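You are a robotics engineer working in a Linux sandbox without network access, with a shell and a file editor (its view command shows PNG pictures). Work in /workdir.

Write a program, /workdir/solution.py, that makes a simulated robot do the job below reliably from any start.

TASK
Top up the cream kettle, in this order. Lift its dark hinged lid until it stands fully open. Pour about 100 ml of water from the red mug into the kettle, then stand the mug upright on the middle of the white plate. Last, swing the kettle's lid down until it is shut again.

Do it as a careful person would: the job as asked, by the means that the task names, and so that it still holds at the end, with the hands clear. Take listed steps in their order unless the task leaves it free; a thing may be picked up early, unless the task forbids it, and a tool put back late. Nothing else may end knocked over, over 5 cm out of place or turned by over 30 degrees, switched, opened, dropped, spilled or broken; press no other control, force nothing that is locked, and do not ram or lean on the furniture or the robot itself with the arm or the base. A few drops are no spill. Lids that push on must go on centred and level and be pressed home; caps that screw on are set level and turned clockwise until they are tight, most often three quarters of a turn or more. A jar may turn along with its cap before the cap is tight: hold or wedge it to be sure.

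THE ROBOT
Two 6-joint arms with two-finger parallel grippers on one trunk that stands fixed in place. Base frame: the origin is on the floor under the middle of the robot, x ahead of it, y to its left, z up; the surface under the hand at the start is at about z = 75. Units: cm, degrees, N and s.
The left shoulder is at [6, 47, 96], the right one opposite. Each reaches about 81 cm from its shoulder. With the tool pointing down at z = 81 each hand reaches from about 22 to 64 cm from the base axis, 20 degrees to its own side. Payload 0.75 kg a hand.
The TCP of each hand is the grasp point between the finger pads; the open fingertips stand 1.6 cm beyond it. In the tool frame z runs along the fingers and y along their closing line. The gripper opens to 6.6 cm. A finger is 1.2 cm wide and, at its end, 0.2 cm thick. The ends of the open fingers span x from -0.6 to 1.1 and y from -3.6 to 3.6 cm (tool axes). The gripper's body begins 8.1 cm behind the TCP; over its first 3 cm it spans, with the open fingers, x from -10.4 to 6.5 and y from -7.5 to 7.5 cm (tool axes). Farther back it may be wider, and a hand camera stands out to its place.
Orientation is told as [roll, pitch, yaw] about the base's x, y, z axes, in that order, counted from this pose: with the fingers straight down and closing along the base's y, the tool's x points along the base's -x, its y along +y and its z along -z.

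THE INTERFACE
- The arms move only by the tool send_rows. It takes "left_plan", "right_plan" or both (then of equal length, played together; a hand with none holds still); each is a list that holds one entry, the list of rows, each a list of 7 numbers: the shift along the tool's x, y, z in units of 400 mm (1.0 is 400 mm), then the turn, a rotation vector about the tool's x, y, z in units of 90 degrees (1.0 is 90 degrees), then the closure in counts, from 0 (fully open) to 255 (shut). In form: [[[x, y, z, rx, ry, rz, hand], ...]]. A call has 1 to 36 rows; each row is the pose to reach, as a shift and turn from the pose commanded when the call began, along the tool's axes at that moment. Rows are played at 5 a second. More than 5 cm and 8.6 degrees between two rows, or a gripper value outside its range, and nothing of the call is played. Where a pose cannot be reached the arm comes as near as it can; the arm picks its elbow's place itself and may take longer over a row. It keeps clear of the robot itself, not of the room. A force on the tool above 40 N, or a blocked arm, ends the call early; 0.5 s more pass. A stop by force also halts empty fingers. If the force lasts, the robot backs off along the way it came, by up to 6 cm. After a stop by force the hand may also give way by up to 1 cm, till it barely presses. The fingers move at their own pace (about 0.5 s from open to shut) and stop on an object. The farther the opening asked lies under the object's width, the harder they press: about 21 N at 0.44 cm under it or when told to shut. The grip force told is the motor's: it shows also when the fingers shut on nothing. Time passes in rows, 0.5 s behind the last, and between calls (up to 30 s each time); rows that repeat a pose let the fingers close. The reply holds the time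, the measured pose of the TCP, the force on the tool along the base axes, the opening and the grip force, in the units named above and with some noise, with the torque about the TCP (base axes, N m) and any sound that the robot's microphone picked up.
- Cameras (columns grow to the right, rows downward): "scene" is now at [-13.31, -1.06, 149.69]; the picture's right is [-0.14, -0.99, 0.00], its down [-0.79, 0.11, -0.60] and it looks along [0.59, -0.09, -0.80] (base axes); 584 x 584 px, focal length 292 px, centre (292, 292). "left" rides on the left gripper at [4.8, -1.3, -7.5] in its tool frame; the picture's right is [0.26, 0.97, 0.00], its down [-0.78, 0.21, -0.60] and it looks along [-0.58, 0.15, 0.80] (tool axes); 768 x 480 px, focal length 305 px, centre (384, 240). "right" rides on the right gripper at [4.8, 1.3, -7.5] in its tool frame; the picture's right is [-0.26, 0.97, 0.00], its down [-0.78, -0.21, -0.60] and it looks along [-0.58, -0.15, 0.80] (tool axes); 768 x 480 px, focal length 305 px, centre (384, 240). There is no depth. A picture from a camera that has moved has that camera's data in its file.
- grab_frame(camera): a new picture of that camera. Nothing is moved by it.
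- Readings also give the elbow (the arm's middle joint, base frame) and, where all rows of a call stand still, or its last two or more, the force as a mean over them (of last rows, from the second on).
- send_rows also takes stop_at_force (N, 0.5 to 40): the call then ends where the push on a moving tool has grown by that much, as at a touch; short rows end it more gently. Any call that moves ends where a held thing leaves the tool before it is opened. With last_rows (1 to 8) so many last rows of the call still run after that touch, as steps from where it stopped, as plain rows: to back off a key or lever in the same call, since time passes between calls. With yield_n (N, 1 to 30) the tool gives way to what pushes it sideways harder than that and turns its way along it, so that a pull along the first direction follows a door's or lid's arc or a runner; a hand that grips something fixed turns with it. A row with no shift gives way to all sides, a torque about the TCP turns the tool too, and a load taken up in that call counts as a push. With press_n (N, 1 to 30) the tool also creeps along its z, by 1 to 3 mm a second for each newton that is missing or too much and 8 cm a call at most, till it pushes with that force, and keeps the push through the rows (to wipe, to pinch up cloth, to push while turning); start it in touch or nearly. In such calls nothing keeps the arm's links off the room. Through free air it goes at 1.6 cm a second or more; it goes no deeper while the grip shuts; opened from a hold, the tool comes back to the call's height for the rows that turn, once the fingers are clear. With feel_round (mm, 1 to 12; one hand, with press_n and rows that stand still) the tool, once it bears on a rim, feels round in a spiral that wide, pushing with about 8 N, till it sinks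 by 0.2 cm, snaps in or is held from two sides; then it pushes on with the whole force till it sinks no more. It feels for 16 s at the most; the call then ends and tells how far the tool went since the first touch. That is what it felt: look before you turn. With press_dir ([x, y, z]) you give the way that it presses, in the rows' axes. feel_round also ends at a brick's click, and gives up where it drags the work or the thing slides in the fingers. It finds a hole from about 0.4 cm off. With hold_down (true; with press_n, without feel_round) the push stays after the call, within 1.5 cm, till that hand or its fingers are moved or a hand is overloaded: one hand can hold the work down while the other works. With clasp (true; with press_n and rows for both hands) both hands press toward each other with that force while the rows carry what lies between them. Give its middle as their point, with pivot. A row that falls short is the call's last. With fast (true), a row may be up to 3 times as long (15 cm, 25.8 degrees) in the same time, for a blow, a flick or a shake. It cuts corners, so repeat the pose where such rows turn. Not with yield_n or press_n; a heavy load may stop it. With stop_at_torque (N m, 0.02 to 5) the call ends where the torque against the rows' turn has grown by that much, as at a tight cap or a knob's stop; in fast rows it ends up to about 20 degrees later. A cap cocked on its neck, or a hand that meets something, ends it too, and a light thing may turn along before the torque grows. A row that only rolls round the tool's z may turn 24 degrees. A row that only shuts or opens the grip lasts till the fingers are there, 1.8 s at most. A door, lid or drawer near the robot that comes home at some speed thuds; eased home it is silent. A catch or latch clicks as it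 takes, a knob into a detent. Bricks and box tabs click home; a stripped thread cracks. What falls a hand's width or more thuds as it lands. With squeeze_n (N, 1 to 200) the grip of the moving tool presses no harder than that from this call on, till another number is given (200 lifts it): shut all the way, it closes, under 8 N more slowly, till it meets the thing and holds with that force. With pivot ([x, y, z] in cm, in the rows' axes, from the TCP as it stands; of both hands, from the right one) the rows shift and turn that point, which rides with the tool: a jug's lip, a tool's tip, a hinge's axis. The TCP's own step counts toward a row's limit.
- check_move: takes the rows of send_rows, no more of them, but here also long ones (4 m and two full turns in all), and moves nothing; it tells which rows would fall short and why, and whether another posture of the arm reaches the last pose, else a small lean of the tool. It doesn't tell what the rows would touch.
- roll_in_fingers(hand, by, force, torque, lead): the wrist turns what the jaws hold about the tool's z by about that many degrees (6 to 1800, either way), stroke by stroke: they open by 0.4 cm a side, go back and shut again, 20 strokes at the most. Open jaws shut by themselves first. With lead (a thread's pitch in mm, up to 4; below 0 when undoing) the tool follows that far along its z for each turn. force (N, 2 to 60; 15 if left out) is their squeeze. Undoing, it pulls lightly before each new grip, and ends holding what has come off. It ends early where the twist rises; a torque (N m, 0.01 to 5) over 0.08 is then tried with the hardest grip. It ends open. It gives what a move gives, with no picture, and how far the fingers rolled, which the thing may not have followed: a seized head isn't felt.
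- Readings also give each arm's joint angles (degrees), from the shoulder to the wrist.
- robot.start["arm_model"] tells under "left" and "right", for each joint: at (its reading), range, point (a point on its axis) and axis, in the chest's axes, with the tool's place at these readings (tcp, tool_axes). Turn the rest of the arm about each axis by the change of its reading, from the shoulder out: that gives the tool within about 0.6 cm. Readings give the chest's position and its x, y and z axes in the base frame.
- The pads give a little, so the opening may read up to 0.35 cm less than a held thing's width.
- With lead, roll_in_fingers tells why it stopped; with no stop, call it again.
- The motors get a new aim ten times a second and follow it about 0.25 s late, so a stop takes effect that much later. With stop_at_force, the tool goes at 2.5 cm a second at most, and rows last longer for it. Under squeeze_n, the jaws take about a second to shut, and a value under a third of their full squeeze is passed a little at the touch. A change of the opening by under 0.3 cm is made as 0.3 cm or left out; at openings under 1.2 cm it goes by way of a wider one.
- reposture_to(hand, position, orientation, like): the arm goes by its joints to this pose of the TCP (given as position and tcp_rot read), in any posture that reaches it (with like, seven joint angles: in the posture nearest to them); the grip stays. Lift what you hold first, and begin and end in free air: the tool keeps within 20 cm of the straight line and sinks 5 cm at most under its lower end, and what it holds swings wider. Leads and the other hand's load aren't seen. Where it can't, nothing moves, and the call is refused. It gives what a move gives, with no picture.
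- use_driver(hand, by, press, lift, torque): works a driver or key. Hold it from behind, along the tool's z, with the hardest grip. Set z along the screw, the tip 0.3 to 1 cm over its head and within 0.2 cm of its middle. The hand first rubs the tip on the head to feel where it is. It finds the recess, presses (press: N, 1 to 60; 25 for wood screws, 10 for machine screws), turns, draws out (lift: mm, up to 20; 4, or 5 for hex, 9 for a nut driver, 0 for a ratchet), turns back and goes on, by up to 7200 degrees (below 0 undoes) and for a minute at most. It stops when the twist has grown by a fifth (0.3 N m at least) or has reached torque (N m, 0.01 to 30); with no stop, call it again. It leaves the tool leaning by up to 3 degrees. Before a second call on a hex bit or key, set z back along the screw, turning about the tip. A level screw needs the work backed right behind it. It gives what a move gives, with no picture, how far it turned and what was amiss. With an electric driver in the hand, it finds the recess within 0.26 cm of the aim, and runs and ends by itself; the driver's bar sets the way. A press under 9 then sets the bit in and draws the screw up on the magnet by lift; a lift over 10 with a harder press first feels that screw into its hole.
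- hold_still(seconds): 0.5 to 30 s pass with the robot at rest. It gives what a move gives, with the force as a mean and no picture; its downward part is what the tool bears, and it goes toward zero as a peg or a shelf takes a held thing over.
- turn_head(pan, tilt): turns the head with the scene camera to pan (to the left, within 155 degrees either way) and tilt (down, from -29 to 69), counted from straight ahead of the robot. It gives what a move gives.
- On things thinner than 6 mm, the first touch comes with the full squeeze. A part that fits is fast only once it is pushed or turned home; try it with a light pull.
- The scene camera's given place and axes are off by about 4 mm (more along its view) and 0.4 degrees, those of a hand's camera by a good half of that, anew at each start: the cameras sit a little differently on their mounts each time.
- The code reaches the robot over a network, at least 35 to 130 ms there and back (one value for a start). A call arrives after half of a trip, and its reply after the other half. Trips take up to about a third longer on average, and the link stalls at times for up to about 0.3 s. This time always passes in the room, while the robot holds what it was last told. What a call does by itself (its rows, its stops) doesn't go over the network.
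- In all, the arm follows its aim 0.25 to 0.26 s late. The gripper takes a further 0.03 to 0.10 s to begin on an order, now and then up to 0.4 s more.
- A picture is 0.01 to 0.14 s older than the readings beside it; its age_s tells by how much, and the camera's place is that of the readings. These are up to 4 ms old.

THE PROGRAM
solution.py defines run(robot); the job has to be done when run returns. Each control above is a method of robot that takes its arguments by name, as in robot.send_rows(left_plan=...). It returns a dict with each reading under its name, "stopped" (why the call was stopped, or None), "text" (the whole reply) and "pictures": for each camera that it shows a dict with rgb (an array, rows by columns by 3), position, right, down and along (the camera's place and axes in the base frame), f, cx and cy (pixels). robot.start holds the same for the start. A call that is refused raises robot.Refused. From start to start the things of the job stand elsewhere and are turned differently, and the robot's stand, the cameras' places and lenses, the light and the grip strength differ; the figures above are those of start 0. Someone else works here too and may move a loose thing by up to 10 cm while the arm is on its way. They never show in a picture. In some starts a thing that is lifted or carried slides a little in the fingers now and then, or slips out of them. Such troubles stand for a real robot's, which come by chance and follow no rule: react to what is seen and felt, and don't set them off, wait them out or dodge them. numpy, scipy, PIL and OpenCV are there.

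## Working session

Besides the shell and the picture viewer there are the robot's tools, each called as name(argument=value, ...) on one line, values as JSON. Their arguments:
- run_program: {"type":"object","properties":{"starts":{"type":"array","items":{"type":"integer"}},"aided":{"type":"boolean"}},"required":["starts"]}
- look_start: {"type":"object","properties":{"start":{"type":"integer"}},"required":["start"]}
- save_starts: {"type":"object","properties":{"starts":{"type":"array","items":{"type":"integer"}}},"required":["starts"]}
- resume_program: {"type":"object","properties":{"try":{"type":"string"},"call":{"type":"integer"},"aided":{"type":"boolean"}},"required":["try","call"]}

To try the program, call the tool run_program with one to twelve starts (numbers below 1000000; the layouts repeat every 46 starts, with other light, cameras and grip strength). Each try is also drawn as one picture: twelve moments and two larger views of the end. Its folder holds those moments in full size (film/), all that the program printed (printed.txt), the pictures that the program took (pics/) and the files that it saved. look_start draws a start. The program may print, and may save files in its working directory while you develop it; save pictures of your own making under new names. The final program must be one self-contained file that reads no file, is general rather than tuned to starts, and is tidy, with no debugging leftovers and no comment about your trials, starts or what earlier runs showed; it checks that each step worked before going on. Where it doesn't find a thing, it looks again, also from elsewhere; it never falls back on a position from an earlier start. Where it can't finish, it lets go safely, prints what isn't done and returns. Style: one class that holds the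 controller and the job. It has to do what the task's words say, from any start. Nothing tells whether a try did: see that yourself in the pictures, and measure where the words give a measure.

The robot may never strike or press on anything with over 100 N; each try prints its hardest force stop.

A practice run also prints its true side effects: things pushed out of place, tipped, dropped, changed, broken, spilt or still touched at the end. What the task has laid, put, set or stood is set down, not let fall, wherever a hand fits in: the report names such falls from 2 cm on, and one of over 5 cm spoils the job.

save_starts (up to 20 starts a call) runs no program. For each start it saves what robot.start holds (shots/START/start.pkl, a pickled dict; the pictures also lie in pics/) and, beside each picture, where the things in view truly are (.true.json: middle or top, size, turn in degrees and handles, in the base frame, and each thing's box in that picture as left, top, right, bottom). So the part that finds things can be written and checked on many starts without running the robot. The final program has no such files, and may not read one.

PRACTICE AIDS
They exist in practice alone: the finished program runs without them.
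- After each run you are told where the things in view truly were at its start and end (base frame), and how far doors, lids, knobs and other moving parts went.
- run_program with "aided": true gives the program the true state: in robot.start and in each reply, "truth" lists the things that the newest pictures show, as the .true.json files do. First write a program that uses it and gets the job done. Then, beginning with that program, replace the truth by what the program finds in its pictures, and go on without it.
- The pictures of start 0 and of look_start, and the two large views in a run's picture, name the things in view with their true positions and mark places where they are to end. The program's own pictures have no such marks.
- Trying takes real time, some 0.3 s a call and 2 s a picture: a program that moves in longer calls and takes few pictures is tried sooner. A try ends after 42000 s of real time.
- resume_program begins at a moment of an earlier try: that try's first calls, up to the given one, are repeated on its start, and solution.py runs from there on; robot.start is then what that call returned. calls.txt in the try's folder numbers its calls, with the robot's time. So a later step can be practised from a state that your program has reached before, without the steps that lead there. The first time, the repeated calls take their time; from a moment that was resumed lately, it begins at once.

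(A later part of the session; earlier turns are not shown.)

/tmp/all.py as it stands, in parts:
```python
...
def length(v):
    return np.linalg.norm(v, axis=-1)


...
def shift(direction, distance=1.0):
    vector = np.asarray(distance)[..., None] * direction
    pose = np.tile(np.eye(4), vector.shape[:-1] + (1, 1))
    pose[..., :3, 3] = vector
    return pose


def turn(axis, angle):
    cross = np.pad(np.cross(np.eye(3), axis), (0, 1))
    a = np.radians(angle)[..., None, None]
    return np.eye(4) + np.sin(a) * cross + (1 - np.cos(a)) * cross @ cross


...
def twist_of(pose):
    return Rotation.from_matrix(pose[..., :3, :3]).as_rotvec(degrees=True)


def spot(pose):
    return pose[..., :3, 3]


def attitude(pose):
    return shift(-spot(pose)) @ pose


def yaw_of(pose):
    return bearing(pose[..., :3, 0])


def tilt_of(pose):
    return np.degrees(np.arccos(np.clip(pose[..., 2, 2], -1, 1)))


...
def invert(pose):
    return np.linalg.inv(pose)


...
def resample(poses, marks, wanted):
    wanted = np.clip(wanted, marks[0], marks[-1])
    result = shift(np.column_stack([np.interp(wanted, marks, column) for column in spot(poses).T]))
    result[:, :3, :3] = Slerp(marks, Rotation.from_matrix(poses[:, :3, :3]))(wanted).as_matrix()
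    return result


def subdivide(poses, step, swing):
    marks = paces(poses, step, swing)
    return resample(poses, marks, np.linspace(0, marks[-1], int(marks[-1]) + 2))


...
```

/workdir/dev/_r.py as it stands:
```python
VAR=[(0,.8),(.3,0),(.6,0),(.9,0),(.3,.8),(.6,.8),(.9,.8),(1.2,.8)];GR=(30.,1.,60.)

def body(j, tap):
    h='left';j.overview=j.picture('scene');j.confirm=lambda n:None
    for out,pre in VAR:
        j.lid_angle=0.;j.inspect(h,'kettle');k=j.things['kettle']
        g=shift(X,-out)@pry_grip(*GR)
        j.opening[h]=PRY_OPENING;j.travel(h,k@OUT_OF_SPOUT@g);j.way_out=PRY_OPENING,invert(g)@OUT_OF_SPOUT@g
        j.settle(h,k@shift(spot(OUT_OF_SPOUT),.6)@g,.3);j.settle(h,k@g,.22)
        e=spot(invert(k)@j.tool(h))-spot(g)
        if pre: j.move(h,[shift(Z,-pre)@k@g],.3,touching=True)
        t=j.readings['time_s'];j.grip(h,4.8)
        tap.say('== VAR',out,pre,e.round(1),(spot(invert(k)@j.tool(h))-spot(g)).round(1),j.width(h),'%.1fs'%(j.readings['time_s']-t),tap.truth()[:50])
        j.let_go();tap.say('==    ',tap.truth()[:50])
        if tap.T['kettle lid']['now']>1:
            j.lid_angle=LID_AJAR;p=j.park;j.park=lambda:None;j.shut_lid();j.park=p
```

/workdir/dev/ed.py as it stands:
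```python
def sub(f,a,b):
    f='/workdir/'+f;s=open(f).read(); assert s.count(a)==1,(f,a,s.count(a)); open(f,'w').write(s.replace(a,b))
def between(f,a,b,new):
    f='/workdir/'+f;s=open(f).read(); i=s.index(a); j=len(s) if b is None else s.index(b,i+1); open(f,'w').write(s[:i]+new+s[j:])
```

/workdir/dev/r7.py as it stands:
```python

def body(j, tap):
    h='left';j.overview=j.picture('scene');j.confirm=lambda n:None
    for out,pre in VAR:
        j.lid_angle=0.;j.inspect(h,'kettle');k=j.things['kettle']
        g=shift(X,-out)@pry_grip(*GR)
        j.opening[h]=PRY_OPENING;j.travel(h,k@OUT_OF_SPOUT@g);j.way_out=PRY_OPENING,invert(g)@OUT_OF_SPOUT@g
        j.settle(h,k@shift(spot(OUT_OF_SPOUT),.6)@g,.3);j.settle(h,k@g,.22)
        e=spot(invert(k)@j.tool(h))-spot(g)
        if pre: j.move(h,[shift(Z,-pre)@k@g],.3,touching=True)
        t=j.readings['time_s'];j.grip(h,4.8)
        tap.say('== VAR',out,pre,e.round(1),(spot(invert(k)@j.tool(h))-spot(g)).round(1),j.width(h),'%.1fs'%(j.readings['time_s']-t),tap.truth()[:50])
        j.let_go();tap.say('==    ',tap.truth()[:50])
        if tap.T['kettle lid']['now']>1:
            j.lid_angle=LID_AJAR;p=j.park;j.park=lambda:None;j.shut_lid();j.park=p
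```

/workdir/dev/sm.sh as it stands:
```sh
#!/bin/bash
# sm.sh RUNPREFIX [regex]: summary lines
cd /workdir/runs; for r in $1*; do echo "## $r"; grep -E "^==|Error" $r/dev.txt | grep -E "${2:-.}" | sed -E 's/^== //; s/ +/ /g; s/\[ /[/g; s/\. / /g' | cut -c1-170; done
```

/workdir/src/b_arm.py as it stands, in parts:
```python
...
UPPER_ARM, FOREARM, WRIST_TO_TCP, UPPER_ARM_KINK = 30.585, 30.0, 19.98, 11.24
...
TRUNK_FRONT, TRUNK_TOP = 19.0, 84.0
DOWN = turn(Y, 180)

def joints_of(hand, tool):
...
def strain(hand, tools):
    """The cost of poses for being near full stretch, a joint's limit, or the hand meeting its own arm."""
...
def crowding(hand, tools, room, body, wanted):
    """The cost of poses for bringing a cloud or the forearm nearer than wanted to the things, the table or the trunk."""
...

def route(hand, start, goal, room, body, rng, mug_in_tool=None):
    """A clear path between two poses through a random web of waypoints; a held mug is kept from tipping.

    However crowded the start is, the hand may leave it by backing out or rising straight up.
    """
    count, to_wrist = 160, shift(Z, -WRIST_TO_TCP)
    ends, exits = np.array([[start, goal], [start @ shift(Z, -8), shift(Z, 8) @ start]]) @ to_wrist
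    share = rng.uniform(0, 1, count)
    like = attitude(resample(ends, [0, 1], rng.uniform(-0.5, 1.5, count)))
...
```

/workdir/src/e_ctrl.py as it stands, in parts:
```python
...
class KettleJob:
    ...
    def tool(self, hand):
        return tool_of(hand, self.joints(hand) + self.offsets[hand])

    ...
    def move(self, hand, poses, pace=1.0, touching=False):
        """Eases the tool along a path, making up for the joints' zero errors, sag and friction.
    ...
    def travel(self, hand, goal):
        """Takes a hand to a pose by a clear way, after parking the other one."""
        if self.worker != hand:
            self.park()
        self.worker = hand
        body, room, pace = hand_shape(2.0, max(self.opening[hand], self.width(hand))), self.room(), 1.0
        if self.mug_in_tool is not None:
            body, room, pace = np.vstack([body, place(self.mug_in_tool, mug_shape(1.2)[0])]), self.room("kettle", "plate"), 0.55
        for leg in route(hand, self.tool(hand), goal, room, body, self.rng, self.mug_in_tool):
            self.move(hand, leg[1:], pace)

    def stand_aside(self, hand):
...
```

```bash
cd /workdir/dev; cat > _e.py <<'E'
from ed import *
between('src/b_arm.py','def route(hand',None,'''def waypoints(start, goal, rng, mug_in_tool):
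    """The wrist's poses at two ends, then just behind and above each of them, then scattered between them."""
    count, tools = 160, np.array([start, goal])
    ends = tools @ TO_WRIST
    like = attitude(resample(ends, [0, 1], rng.uniform(-0.5, 1.5, count)))
    like[::2] = DOWN if mug_in_tool is None else turn(Z, yaw_of(like[::2] @ mug_in_tool)) @ attitude(invert(mug_in_tool))
    spin = turn(Z, rng.uniform(-180, 180, count) * rng.choice([0, 0.3, 1], count))
    places = spot(resample(ends, [0, 1], rng.uniform(0, 1, count))) + rng.normal([0, 0, 4], 6, (count, 3))
    return np.concatenate([ends, ends @ shift(Z, -8), shift(Z, 8) @ ends, shift(places) @ spin @ like])


def route(hand, start, goal, room, body, rng, mug_in_tool):
    """The legs of a clear path between two poses through random waypoints, if any; a held mug is kept from tipping.

    However crowded an end is, the hand may leave or enter it along the fingers or straight up and down.
    """
    nodes = waypoints(start, goal, rng, mug_in_tool)
    nodes = nodes[(np.arange(len(nodes)) < 6) | (strain(hand, nodes @ invert(TO_WRIST)) < 2)]
    joints = joints_of(hand, nodes @ invert(TO_WRIST))
    costs = length((joints[:, None] - joints) * [1, 1, 0.6, 0.3, 0.4, 0.2]) + 3

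    def leg(a, b):
        return subdivide(nodes[[a, b]], 1.5, 4) @ invert(TO_WRIST)

    def hardship(a, b):
        tools = leg(a, b)
        if np.abs(np.diff(joints_of(hand, tools), axis=0)).max() > 30:
            return np.inf
        each = crowding(hand, tools, room, body, 5.0)
        if (a, b) in ((0, 2), (0, 4), (3, 1), (5, 1)):
            each = np.minimum(each, 10)
        each += strain(hand, tools)
        if mug_in_tool is not None:
            tilts = tilt_of(tools @ mug_in_tool)
            each += np.where(tilts > 5 + tilt_of([start, goal] @ mug_in_tool).max(), np.inf, tilts / 30)
        from_ends = [length(spot(tools) - spot(end)) + length(twist_of(invert(end) @ tools)) / 4 for end in (start, goal)]
        return 4 * np.where(np.minimum(*from_ends) < 3, np.minimum(each, 10), each).sum()

    judged = set()
    while True:
        total, before = dijkstra(costs, indices=0, return_predecessors=True)
        if total[1] > 2000:
            return None
        legs = [(before[1], 1)]
        while legs[0][0]:
            legs.insert(0, (before[legs[0][0]], legs[0][0]))
        if judged.issuperset(legs):
            return [leg(a, b) for a, b in legs]
        for a, b in set(legs) - judged:
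            costs[a, b] = costs[b, a] = costs[a, b] + hardship(a, b)
            judged.update([(a, b), (b, a)])


''')
sub('src/b_arm.py','DOWN = turn(Y, 180)','DOWN, TO_WRIST = turn(Y, 180), shift(Z, -WRIST_TO_TCP)')
sub('src/e_ctrl.py','''        for leg in route(hand, self.tool(hand), goal, room, body, self.rng, self.mug_in_tool):
            self.move(hand, leg[1:], pace)
''','''        routes = (route(hand, self.tool(hand), goal, room, body, self.rng, self.mug_in_tool) for _ in range(4))
        legs = next(filter(None, routes), None)
        if legs is None:
            raise RuntimeError(f"the {hand} arm has no clear way")
        for leg in legs:
            self.move(hand, leg[1:], pace)
''')
E
python3 _e.py; sed -i 's/j.lid_angle=LID_AJAR;p=j.park/j.clicked=False;j.lid_angle=LID_AJAR;p=j.park/' r7.py
(echo "VAR=[(.6,0),(.9,0),(1.2,0),(.3,.8),(.6,.8),(.9,.8),(1.3,.8),(-.3,.8)];GR=(30.,1.,65.)"; cat r7.py) > _r.py; python3 res.py 031_start56 26 _r.py
```

```text
(no output)
```

resume_program(try="031_start56", call=26, aided=true)

```text
start 56: the program ran to its end; ended at 371 s after 109 calls; force stops 0; side effects: none; picture: runs/034_start56/film.png
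truly, at the start (base frame, cm): kettle lid middle [61.9, 18.9, 94.9], turned to -0.0 degrees (shut 0.0, open 82.0); mug middle [37.5, -3.7, 79.7], turned -166.0 degrees; kettle middle [59.1, 18.6, 84.8], turned -173.0 degrees; side plate middle [33.9, -23.0, 76.1], turned -89.0 degrees
truly, at the end (base frame, cm): kettle lid middle [63.0, 20.3, 94.9], turned to -0.0 degrees (shut 0.0, open 82.0); mug middle [37.5, -3.7, 79.7], turned -166.0 degrees; kettle middle [60.2, 20.4, 84.8], turned 179.0 degrees; side plate middle [33.9, -23.0, 76.1], turned -89.0 degrees; mug middle [78.9, 21.3, 79.8], turned -20.0 degrees; salt drum lid middle [86.5, 35.5, 92.8], turned -65.0 degrees; kettle switch middle [57.9, 30.1, 77.2], turned to 0.0 degrees (shut 0.0, open 14.0); salt drum middle [86.5, 35.5, 84.0], turned -65.0 degrees; lid middle [62.0, 47.0, 85.3], turned -80.0 degrees; chocolate-smeared mug middle [94.5, 15.8, 79.8], turned -39.0 degrees; choc spread jar middle [62.0, 47.0, 80.5], turned -80.0 degrees; steel mixing bowl middle [82.6, -3.5, 80.2], turned -90.0 degrees; checked tea towel middle [72.9, -10.7, 75.2], its own corners [[67.0, -29.5, 75.1], [66.9, -29.4, 75.3], [92.4, -13.5, 75.3], [92.5, -13.6, 75.1]], 51% lying open; dessert spoon middle [107.5, 17.7, 80.2], turned -116.0 degrees
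truly, parts that move: kettle lid turns from 0 (shut) to 82 (open) degrees: -0 at the start, -0 to 4.7 on the way, -0 at the end; kettle switch turns from 0 (shut) to 14 (open) degrees: -0 at the start, -0 to -0 on the way, 0 at the end
~~~~~~~^^^^^^^^^^^^^^^^
  File "solution.py", line 905, in send
    raise RuntimeError(f"the {hand} arm was stopped: {stopped or 'out of reach'}")
RuntimeError: the left arm was stopped: out of reach
```

```bash
cd /workdir/dev; ./sm.sh 034 | grep -v plan
```

```text
## 034_start56
VAR 0.6 0 [-0.3 -0.1 0.8] [-0.2 -0.1 1.2] 4.44 8.6s | lid 4.7 K [59.3,18.8,84.8] -175.0 0 M [37.5,-3.7
 | lid 2.9 K [59.3,18.8,84.8] -175.0 0 M [37.5,-3.7
VAR 0.9 0 [-0.2 -0.1 0.4] [0.1 0.2 0.8] 3.25 16.8s | lid 0.2 K [59.3,19.0,84.8] -174.0 0 M [37.5,-3.7
 | lid -0.0 K [59.4,19.4,84.8] -176.0 0 M [37.5,-3.
VAR 1.2 0 [0 -0 0.3] [0.1 0.3 0.8] 3.18 17.0s | lid 0.2 K [59.6,19.4,84.9] -177.0 1 M [37.5,-3.7
 | lid -0.0 K [59.6,19.5,84.8] -177.0 0 M [37.5,-3.
VAR 0.3 0.8 [-0.2 -0.3 0.9] [-0.2 -0.2 1.1] 4.17 12.2s | lid 4.3 K [59.7,19.5,84.8] -177.0 0 M [37.5,-3.7
 | lid 2.9 K [60.1,20.0,84.8] 179.0 0 M [37.5,-3.7,
VAR 0.6 0.8 [-0.2 -0.2 0.7] [-0.2 0.1 0.9] 3.29 16.7s | lid 0.2 K [60.1,20.2,84.8] -179.0 0 M [37.5,-3.7
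 | lid -0.0 K [60.2,20.4,84.8] 179.0 0 M [37.5,-3.7
 raise RuntimeError(f"the {hand} arm was stopped: {stopped or 'out of reach'}")
RuntimeError: the left arm was stopped: out of reach
PRINT ~~~~~~~^^^^^^^^^^^^^^^^
 raise RuntimeError(f"the {hand} arm was stopped: {stopped or 'out of reach'}")
RuntimeError: the left arm was stopped: out of reach
```

```bash
cd /workdir; wc -l src/*; ls runs | tail -20
```

```text
  222 src/a_geom.py
  120 src/b_arm.py
  299 src/c_vision.py
  215 src/d_plan.py
  266 src/e_ctrl.py
   75 src/f_lid.py
  175 src/g_job.py
 1372 total
025_start3
026_start3
027_start10
027_start34
027_start48
027_start49
027_start67
027_start77
028_start48
029_start48
030_start48
031_start25
031_start29
031_start48
031_start56
031_start67
031_start80
032_start48
033_start56
034_start56
```

```bash
cd /workdir; cat src/e_ctrl.py
```

```text
# ---------------------------------------------------------------- the controller and the job

class KettleJob:
    def __init__(self, robot):
        self.robot = robot
        self.readings = robot.start
        self.offsets = {hand: np.zeros(6) for hand in SHOULDERS}
        self.camera_shift = {hand: np.zeros(3) for hand in SHOULDERS}
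        self.calibrated = set()
        self.commanded = {hand: self.joints(hand) for hand in SHOULDERS}
        self.aimed = {hand: self.tool(hand) for hand in SHOULDERS}
        self.opening = {hand: FULL_OPENING for hand in SHOULDERS}
        self.worker = None  # the hand that is out over the table
        self.way_out = None  # while its fingers are at a thing: the opening and the pose that free them
        self.mug_in_tool = None  # while it holds the mug
        self.tipping = None  # while it tips the mug: the mug's path
        self.things, self.overview = {}, None
        self.lid_angle, self.clicked = 0.0, False
        self.first_volume = None
        self.rng = np.random.default_rng(0)

    # ------------------------------------------------------------ moving

    def joints(self, hand):
        """The joint angles that go with the tool's pose as the motors read it."""
        roll, pitch, yaw = self.readings[hand + "_tcp_rot"]
        return joints_of(hand, upright(self.readings[hand + "_position"], yaw) @ turn(Y, pitch) @ turn(X, roll) @ DOWN)

    def tool(self, hand):
        return tool_of(hand, self.joints(hand) + self.offsets[hand])

    def width(self, hand):
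        return self.readings[hand + "_gripper_width"]

    def send(self, hand, commands, openings=None):
        steps = invert(tool_of(hand, self.commanded[hand])) @ tool_of(hand, np.array(commands))
        closure = 255 * ramp(np.full(len(steps), self.opening[hand]) if openings is None else openings, FULL_OPENING, 0)
        rows = np.column_stack([spot(steps) / 40, twist_of(steps) / 90, closure])
        self.readings = self.robot.send_rows(**{hand + "_plan": [rows.tolist()]})
        self.commanded[hand] = commands[-1]
        self.clicked |= "click" in str(self.readings.get("heard"))
        stopped, fell_short = self.readings["stopped"], "out of reach" in self.readings["text"]
        if stopped or fell_short:
            self.commanded[hand], self.aimed[hand] = self.joints(hand), self.tool(hand)
            if not stopped:  # the robot's own aim is unknown then, so it is set anew
                self.readings = self.robot.reposture_to(hand=hand, position=self.readings[hand + "_position"],
                                                        orientation=self.readings[hand + "_tcp_rot"],
                                                        like=self.readings[hand + "_joint angles"])
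            raise RuntimeError(f"the {hand} arm was stopped: {stopped or 'out of reach'}")

    def grip(self, hand, opening, gently_to=None):
        """Moves the fingers to an opening by small steps; from gently_to on they go at once."""
        start, end = min(self.width(hand), FULL_OPENING), opening if gently_to is None else gently_to
        openings = np.r_[np.linspace(start, end, int(abs(end - start) / 0.5) + 2)[1:], 3 * [opening]]
        self.opening[hand] = opening
        self.send(hand, [self.commanded[hand]] * len(openings), openings)

    def pinch(self, hand, least, most):
        self.grip(hand, 0, most)
        if not least < self.width(hand) < most or self.readings[hand + "_grip_force"] < 10:
            raise RuntimeError(f"the {hand} fingers didn't get a good hold")

    def sag(self, hand, tool):
        stretch = ramp(length((spot(tool @ shift(Z, -12)) - SHOULDERS[hand])[:2]), 31, 57)
        return JOINT_SAG * stretch * (1.0 if self.mug_in_tool is None else 1.4)

    def move(self, hand, poses, pace=1.0, touching=False):
        """Eases the tool along a path, making up for the joints' zero errors, sag and friction.

        In free air the path starts where the tool is. In touch with something it starts where the tool was last
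        aimed, so that the push doesn't build up from move to move. Without a pace, each pose takes one row.
        """
        poses = np.array([self.aimed[hand] if touching else self.tool(hand), *poses])
        before = joints_of(hand, poses[0]) - self.offsets[hand]
        lag = self.commanded[hand] - before - self.sag(hand, poses[0])
        play = np.clip(lag, -JOINT_PLAY, JOINT_PLAY)
        unexplained = np.clip(lag - play, -1.2, 1.2)
        self.aimed[hand] = poses[-1]
        for rows in eased(poses, pace) if pace else [poses[1:]]:
            commands = []
            for row in rows:
                joints = joints_of(hand, row) - self.offsets[hand]
                play = np.clip(play + np.clip(6 * (joints - before), -1.2, 1.2), -JOINT_PLAY, JOINT_PLAY)
                commands.append(joints + self.sag(hand, row) + play + unexplained)
                before = joints
            self.send(hand, commands)

    def settle(self, hand, pose, tolerance, pace=0.4):
        for _ in range(4):
            self.move(hand, [pose], pace)
            if length(spot(self.tool(hand)) - spot(pose)) < tolerance:
                return

    def shape(self, name, gap):
        return kettle_shape(gap, self.lid_angle) if name == "kettle" else mug_shape(gap) if name == "mug" else plate_shape(gap)

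    def room(self, *names):
        return cKDTree(np.vstack([place(self.things[name], self.shape(name, 0.8)[0]) for name in names or self.things]))

    def travel(self, hand, goal):
        """Takes a hand to a pose by a clear way, after parking the other one."""
        if self.worker != hand:
            self.park()
        self.worker = hand
        body, room, pace = hand_shape(2.0, max(self.opening[hand], self.width(hand))), self.room(), 1.0
        if self.mug_in_tool is not None:
            body, room, pace = np.vstack([body, place(self.mug_in_tool, mug_shape(1.2)[0])]), self.room("kettle", "plate"), 0.55
        routes = (route(hand, self.tool(hand), goal, room, body, self.rng, self.mug_in_tool) for _ in range(4))
        legs = next(filter(None, routes), None)
        if legs is None:
            raise RuntimeError(f"the {hand} arm has no clear way")
        for leg in legs:
            self.move(hand, leg[1:], pace)

    def stand_aside(self, hand):
        """Draws a raised arm in and swings it about its shoulder, out of the head camera's view of the table."""
        parked = joints_of(hand, parking(hand))
        for moving in ([0, 1, 1, 1, 1, 0], [1, 0, 0, 0, 0, 1]):
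            for _ in range(8):
                joints = joints_of(hand, self.tool(hand))
                try:
                    self.move(hand, tool_of(hand, np.linspace(joints, np.where(moving, parked, joints), 20)[1:]))
                    break
                except RuntimeError:  # the friction of an outstretched arm can read as a push
                    continue

    def park(self):
        if self.worker:
            self.travel(self.worker, parking(self.worker))
            self.worker = None

    def reach(self, hand, name, above, grip, opening):
        """Brings the fingers to a grip on a thing by way of a pose above it, with a last look from there."""
        self.opening[hand] = opening
        self.travel(hand, self.things[name] @ above)
        if (name == "kettle" and self.lid_angle == LID_OPEN) or not self.locate(hand, name):
            self.confirm(name)
        self.way_out = opening, invert(grip) @ above
        self.settle(hand, self.things[name] @ shift(spot(above) - spot(grip), 0.6) @ grip, 0.3)
        self.settle(hand, self.things[name] @ grip, 0.22)

    def let_go(self):
        (opening, step), hand = self.way_out, self.worker
        self.grip(hand, opening)
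        self.move(hand, [self.tool(hand) @ step], 0.5)
        self.way_out = None

    # ------------------------------------------------------------ looking

    def picture(self, camera):
        """A new picture; a hand camera's place is corrected by its arm's calibration."""
        view = dict(self.robot.grab_frame(camera=camera)["pictures"][camera])
        keys = "right", "down", "along", "position"
        view["pose"] = np.vstack([np.column_stack([view[key] for key in keys]), [0, 0, 0, 1]])
        if camera in SHOULDERS:
            in_tool = shift(self.camera_shift[camera]) @ invert(tool_of(camera, self.joints(camera))) @ view["pose"]
            view["pose"] = self.tool(camera) @ in_tool
        view.update(zip(keys, view["pose"][:3].T))
        if camera in SHOULDERS:
            view["hidden"] = finger_mask(view, self.tool(camera), self.width(camera))
        return view

    def survey(self):
        """Finds the things with the head camera, turning the head to look again for any that it misses."""
        self.park()
        found = {}
        pan, tilt = self.robot.start["head pan, tilt"]
        for aside, lower in ((0, 0), (20, -5), (-20, -5), (0, -10)):
            if aside or lower:
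                self.readings = self.robot.turn_head(pan=pan + aside, tilt=tilt + lower)
            self.overview = self.picture("scene")
            found = {**find_things(self.overview), **found}
            if len(found) == 3:
                self.things = {name: match["pose"] for name, match in found.items()}
                return
        raise RuntimeError("can't see the " + " or the ".join(sorted({"kettle", "mug", "plate"} - set(found))))

    def confirm(self, name):
        """Makes sure with the head camera that no table has come to light where a thing was."""
        points, colours = self.shape(name, 0.3)
        points = place(self.things[name], points[colours != DARK])
        points = points[render(self.overview, points)]
        then, now = (bare_share(view, colour_maps(view), points) for view in (self.overview, self.picture("scene")))
        if now > then + 0.08:
            raise RuntimeError(f"the {name} isn't where it was")

    def sighting(self, hand, name, view):
        """A standing thing's pose in a hand camera's picture, or None if it isn't near where it was.

        A picture of the kettle also tells whether its lid is up.
        """
        guess = self.things[name]
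        scales, leeway = ([1.0], STANDING) if hand in self.calibrated else (np.arange(0.86, 1.17, 0.025), LOOSE)

        def match(image, edges):
            return best_fit(fit_edges(view, image, edges, rough, leeway)
                            for rough in [guess] + search_edges(view, image, edges, guess, 5.0, scales))

        lid_angle = self.lid_angle
        if name == "kettle":
            lowered = min(self.lid_angle, LID_AJAR)
            fits = {lowered: match(brightness(view), lid_edges(spot(invert(guess) @ view["pose"]), lowered)),
                    LID_OPEN: match(brightness(view), MOUTH_RIM)}
            lid_angle = LID_OPEN if mouth_is_open(view, best_fit(fits.values())[0]) else lowered
            pose, share = fits[lid_angle]
        else:
            pose, share = match(warmth(view), MUG_RIM if name == "mug" else PLATE_RIM)
        if share < 0.55:
            return None
        self.lid_angle = lid_angle
        return pose

    def locate(self, hand, name):
        """Takes a thing's place from a new picture of a hand camera; returns the picture if it shows the thing."""
        view = self.picture(hand)
        pose = self.sighting(hand, name, view)
        if pose is None:
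            return None
        self.things[name] = upright(spot(pose), yaw_of(pose) + (handle_turn(view, pose) if name == "mug" else 0))
        return view

    def visit(self, hand, name, count):
        """Takes a hand's camera to one viewpoint of a thing after another."""
        camera = invert(self.tool(hand)) @ self.picture(hand)["pose"]
        self.opening[hand] = FULL_OPENING
        for pose in viewpoints(hand, name, self.things[name], camera, self.room(), count):
            self.travel(hand, pose)
            yield

    def calibrate(self, hand):
        """Looks at a thing in easy reach in several postures to learn the zero errors of an arm's joints."""
        if hand in self.calibrated:
            return
        name = "kettle" if hand == "left" else "mug"
        joints, seen = [], []
        for _ in self.visit(hand, name, 6):
            sighting = self.sighting(hand, name, self.picture(hand))
            if sighting is not None:
                joints.append(self.joints(hand))
                seen.append(invert(self.tool(hand)) @ sighting)
        if len(seen) < 5:
            raise RuntimeError(f"the {name} isn't where it was")
        offsets, camera_shift, misses = fit_offsets(hand, np.array(joints), np.array(seen), self.things[name])
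        if np.sum(misses < 0.35) < 4:
            raise RuntimeError(f"the looks at the {name} don't agree")
        self.offsets[hand], self.camera_shift[hand] = offsets, camera_shift
        self.calibrated.add(hand)

    def inspect(self, hand, name):
        """Locates a thing from close by, and from other sides if the first look doesn't show it."""
        self.calibrate(hand)
        for count in (1, 3):
            if any(self.locate(hand, name) for _ in self.visit(hand, name, count)):
                return
            self.confirm(name)
        raise RuntimeError(f"the {name} isn't as it should be")

    def gauge(self, hand):
        """How much water the standing mug holds."""
        self.calibrate(hand)
        views = (self.locate(hand, "mug") for _ in self.visit(hand, "mug", 4))
        depths = [water_depth(view, self.things["mug"]) for view in views if view]
        if len(depths) < 3:
            raise RuntimeError("can't see into the mug")
        return ML_PER_CM * (MUG_DEPTH - np.median(depths))
```

```bash
cd /workdir; cat src/f_lid.py
```

```text
    # ------------------------------------------------------------ the lid

    def unlatch(self):
        """Spreads the lid off its catch, which may hold more than the kettle weighs."""
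        grip, hand = best_plan([(*plan_pry(hand, self.things["kettle"]), hand) for hand in SHOULDERS], "free the lid")
        self.inspect(hand, "kettle")
        if self.lid_angle == LID_OPEN:
            return
        self.reach(hand, "kettle", OUT_OF_SPOUT @ grip, grip, PRY_OPENING)
        self.grip(hand, 4.8)
        rim = -MOUTH_R * X
        for angle in range(5, 26, 5):
            if self.width(hand) < 4.2:
                self.move(hand, [self.things["kettle"] @ shift(rim) @ turn(Y, -angle) @ shift(-rim) @ grip], 0.4, touching=True)
        if self.width(hand) < 4.2:
            raise RuntimeError("the lid's catch didn't give")
        self.lid_angle = LID_AJAR
        self.let_go()

    def swing_by_knob(self, hand, grip, angle):
        hold = knob_grip(self.lid_angle, *grip)
        self.reach(hand, "kettle", hold @ BACK, hold, KNOB_OPENING)
        self.pinch(hand, 1.85, 2.9)
        self.grip(hand, self.width(hand) - 0.12)  # lightly, so that the knob can pivot
        arc = np.linspace(self.lid_angle, angle + 5 * np.sign(angle - self.lid_angle), 20)
        self.move(hand, self.things["kettle"] @ knob_grip(arc[1:], *grip), 0.5, touching=True)
        self.let_go()

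    def swing_by_fork(self, hand, path, _):
        self.reach(hand, "kettle", path[0], path[6], FORK_OPENING)
        self.way_out = FORK_OPENING, BACK
        for stage in path[7:].reshape(-1, 6, 4, 4):
            self.move(hand, self.things["kettle"] @ stage, 0.35, touching=True)
        self.way_out = None

    def swing_lid(self, angle):
        kettle, plans = self.things["kettle"], []
        for hand in SHOULDERS:
            plans += [(*plan_knob(hand, kettle), hand, self.swing_by_knob),
                      (*plan_fork(hand, kettle, angle < self.lid_angle), hand, self.swing_by_fork)]
        way, hand, swing = best_plan(plans, "swing the lid")
        self.inspect(hand, "kettle")
        if self.lid_angle == angle:
            return
        try:
            swing(hand, way, angle)
        finally:
            self.lid_angle = LID_OPEN  # keep clear of it till it has been seen
        self.inspect(hand, "kettle")
        if self.lid_angle != angle:
            raise RuntimeError("the lid didn't follow the hand")

    def open_lid(self):
        self.unlatch()
        self.swing_lid(LID_OPEN)
        self.clicked = False

    def shut_lid(self):
        if self.lid_angle == LID_OPEN:
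            self.swing_lid(LID_AJAR)
        touch, hand = best_plan([(*plan_press(hand, self.things["kettle"]), hand) for hand in SHOULDERS], "press the lid home")
        self.inspect(hand, "kettle")
        if self.lid_angle == LID_OPEN:
            raise RuntimeError("the lid is still up")
        self.reach(hand, "kettle", shift(Z, 5) @ touch, shift(Z, 1) @ touch, 0)
        for depth in range(1, 6):
            self.move(hand, [shift(Z, -depth) @ self.things["kettle"] @ touch], 0.3, touching=True)
            if self.clicked:
                break
        self.move(hand, [shift(Z, 1) @ self.things["kettle"] @ touch], 0.4, touching=True)
        self.let_go()
        if not self.clicked:
            raise RuntimeError("the lid didn't click home")
        self.park()
```

```bash
cd /workdir; cat src/g_job.py
```

```text
    # ------------------------------------------------------------ the mug

    def held_mug(self):
        return self.tool(self.worker) @ self.mug_in_tool

    def see_hold(self):
        """Takes from a picture how the mug sits in the fingers now; tells whether that could be seen."""
        mug_in_tool, share = fit_hold(self.picture(self.worker), self.tool(self.worker), self.mug_in_tool)
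        if share > 0.5:
            self.mug_in_tool = mug_in_tool
        return share > 0.5

    def check_hold(self):
        """Makes sure that the mug is held; tells whether it sits as it did."""
        before = self.mug_in_tool
        if self.width(self.worker) < 0.15 or not self.see_hold():
            raise RuntimeError("the mug doesn't sit well in the fingers")
        return paces(np.array([before, self.mug_in_tool]), 0.7, 6)[-1] < 1

    def pick_up(self, hand, grip):
        self.reach(hand, "mug", shift(Z, 6.5) @ grip, grip, RIM_OPENING)
        self.pinch(hand, 0.15, 1.6)
        self.mug_in_tool = invert(self.tool(hand)) @ self.things["mug"]
        self.move(hand, [shift(Z, 2.5) @ self.tool(hand)], 0.25)
        self.check_hold()

    def bring_over(self, goal):
        self.travel(self.worker, shift(Z, 4) @ goal @ invert(self.mug_in_tool))

    def set_down(self, goal):
        grip = invert(self.mug_in_tool)
        self.settle(self.worker, shift(Z, 1.2) @ goal @ grip, 0.35, 0.3)
        self.move(self.worker, [shift(Z, -0.8) @ goal @ grip], 0.15)
        self.things["mug"], self.mug_in_tool = goal, None
        self.way_out = RIM_OPENING, invert(grip) @ shift(Z, 6.5) @ grip
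        self.let_go()

    def carry(self, goals):
        """The right hand takes the mug to the easiest of some poses."""
        self.inspect("right", "mug")
        room = self.room("kettle", "plate")
        grip, goal = best_plan([(*plan_carry("right", self.things["mug"], goal, room), goal) for goal in goals], "carry the mug")
        self.pick_up("right", grip)
        self.bring_over(goal)
        self.check_hold()
        self.confirm("plate")
        self.set_down(goal)

    def shared_spot(self):
        """A bare place for the mug, as near to both shoulders as there is room."""
        view, maps = self.overview, colour_maps(self.overview)
        maps[WOOD, silhouette(view, place(self.things["mug"], mug_shape(1.0)[0]), 5)] = 1
        places = level_grid(np.array([41, 0, TABLE_Z]), 14, 1.0).reshape(-1, 3)
        costs = (np.max([length(places - shoulder) for shoulder in SHOULDERS.values()], 0)
                 - 100 * bare_share(view, maps, places[:, None] + lathe([(0, 0), (7.5, 0)], 1.0))
                 - 3 * np.minimum(self.room("kettle", "plate").query(places + 6 * Z)[0], 13))
        return places[costs.argmin()] + MUG_HEIGHT * Z

    def choose_pourer(self, tilts):
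        """The hand that pours best; where that helps much, the mug is first set down within easy reach of both."""
        kettle, room, spare = self.things["kettle"], self.room("kettle", "plate"), self.shared_spot()
        stands = [self.things["mug"]] + [upright(spare, yaw) for yaw in (0, 120, 240)]
        options = list(itertools.product(range(len(stands)), SHOULDERS))
        index, cost = cheapest([2.0 * (stand > 0) for stand, _ in options],
                               lambda i: plan_take(options[i][1], kettle, stands[options[i][0]], tilts, room)[0])
        stand, hand = best_plan([(cost, *options[index])], "pour")
        if stand:
            self.carry([stands[stand]])
        return hand

    def tip(self, hand, tilts):
        """Brings the held mug over the kettle and tips it, briskly at first, since a trickle would cling to its wall."""
        kettle, room = self.things["kettle"], self.room("kettle", "plate")
        flowing = np.unique(np.minimum(tilts[1] + np.cumsum([0.6, 1.2] + 8 * [1.8] + 26 * [0.8]), tilts[-1]))
        for _ in range(3):
            way, = best_plan([plan_pour(hand, kettle, self.held_mug(), invert(self.mug_in_tool), tilts, room)], "pour")
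            mugs = pouring(hand, kettle, np.r_[np.linspace(*tilts[:2], 9), flowing], *way)
            self.travel(hand, mugs[0] @ invert(self.mug_in_tool))
            if self.check_hold():
                break
        self.confirm("kettle")
        self.tipping = mugs
        self.move(hand, mugs[:9] @ invert(self.mug_in_tool), 0.2)
        self.check_hold()
        if spot(invert(self.mug_in_tool))[2] > 0:
            raise RuntimeError("the mug has slid to the fingertips")
        self.settle(hand, mugs[8] @ invert(self.mug_in_tool), 0.6, 0.1)
        self.move(hand, mugs[9:] @ invert(self.mug_in_tool), None, touching=True)
        self.readings = self.robot.hold_still(seconds=5)
        self.check_hold()

    def put_back(self):
        """Rights the held mug over the kettle and stands it where it was taken."""
        if self.tipping is not None:
            passed = np.searchsorted(tilt_of(self.tipping), tilt_of(self.held_mug()) - 1)
            self.move(self.worker, self.tipping[:max(passed, 1)][::-1] @ invert(self.mug_in_tool), 0.35)
            self.tipping = None
        self.bring_over(self.things["mug"])
        self.see_hold()
        self.set_down(self.things["mug"])

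    def pour(self):
        """Pours by tilt, and tells from the water's level before and after how much has gone."""
        if self.lid_angle != LID_OPEN:
            self.open_lid()
        hand = self.choose_pourer(pouring_tilts(1.5 * POUR_ML, POUR_ML / 2))
        self.inspect(hand, "kettle")
        if self.lid_angle != LID_OPEN:
            raise RuntimeError("the lid has fallen shut")
        volume, overdo = self.gauge(hand), 0.0
        self.first_volume = self.first_volume or volume
        keep = max(self.first_volume - POUR_ML, 0)
        for _ in range(3):
            if volume < keep + 10:
                break
            tilts = pouring_tilts(volume, keep - overdo)
            grip, = best_plan([plan_take(hand, self.things["kettle"], self.things["mug"], tilts, self.room("kettle", "plate"))], "pour")
            self.pick_up(hand, grip)
            self.tip(hand, tilts)
            self.put_back()
            volume = self.gauge(hand)
            overdo += min(volume - keep, 20) * 0.7
        print(f"poured about {self.first_volume - volume:.0f} ml")
        if volume > keep + 15:
            raise RuntimeError("too little water has come out")

    def stand_mug_on_plate(self):
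        for _ in range(3):
            self.inspect("right", "plate")
            middle = spot(self.things["plate"]) * [1, 1, 0] + (TABLE_Z + PLATE_WELL + MUG_HEIGHT) * Z
            self.carry(upright(np.tile(middle, (6, 1)), yaw_of(self.things["mug"]) + np.arange(0, 360, 60)))
            self.survey()
            if length((spot(self.things["mug"]) - spot(self.things["plate"]))[:2]) < 2.0:
                return
        raise RuntimeError("the mug is off the plate's middle")

    # ------------------------------------------------------------ the job

    def come_clear(self):
        """Stands a held mug back where it was, frees the fingers and parks the hand."""
        if self.mug_in_tool is not None and self.width(self.worker) > 0.15:
            self.put_back()
        self.mug_in_tool = self.tipping = None
        if self.way_out:
            self.let_go()
        self.park()

    def attempt(self, step):
        """Tries a step a few times, with clear hands and a fresh look at the table after each trouble."""
        for again in range(6):
            try:
                if again:
                    self.come_clear()
                    self.survey()
                step()
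                return True
            except (RuntimeError, self.robot.Refused) as trouble:
                print("trouble:", trouble)
        return False

    def run(self):
        steps = {"find the things": self.survey, "open the lid": self.open_lid, "pour the water": self.pour,
                 "stand the mug on the plate": self.stand_mug_on_plate, "shut the lid": self.shut_lid}
        for hand in SHOULDERS:
            self.stand_aside(hand)
        for done, step in enumerate(steps.values()):
            if not self.attempt(step):
                self.attempt(self.come_clear)
                print("not done:", ", ".join(list(steps)[done:]))
                return
        print("done")


def run(robot):
    KettleJob(robot).run()
```

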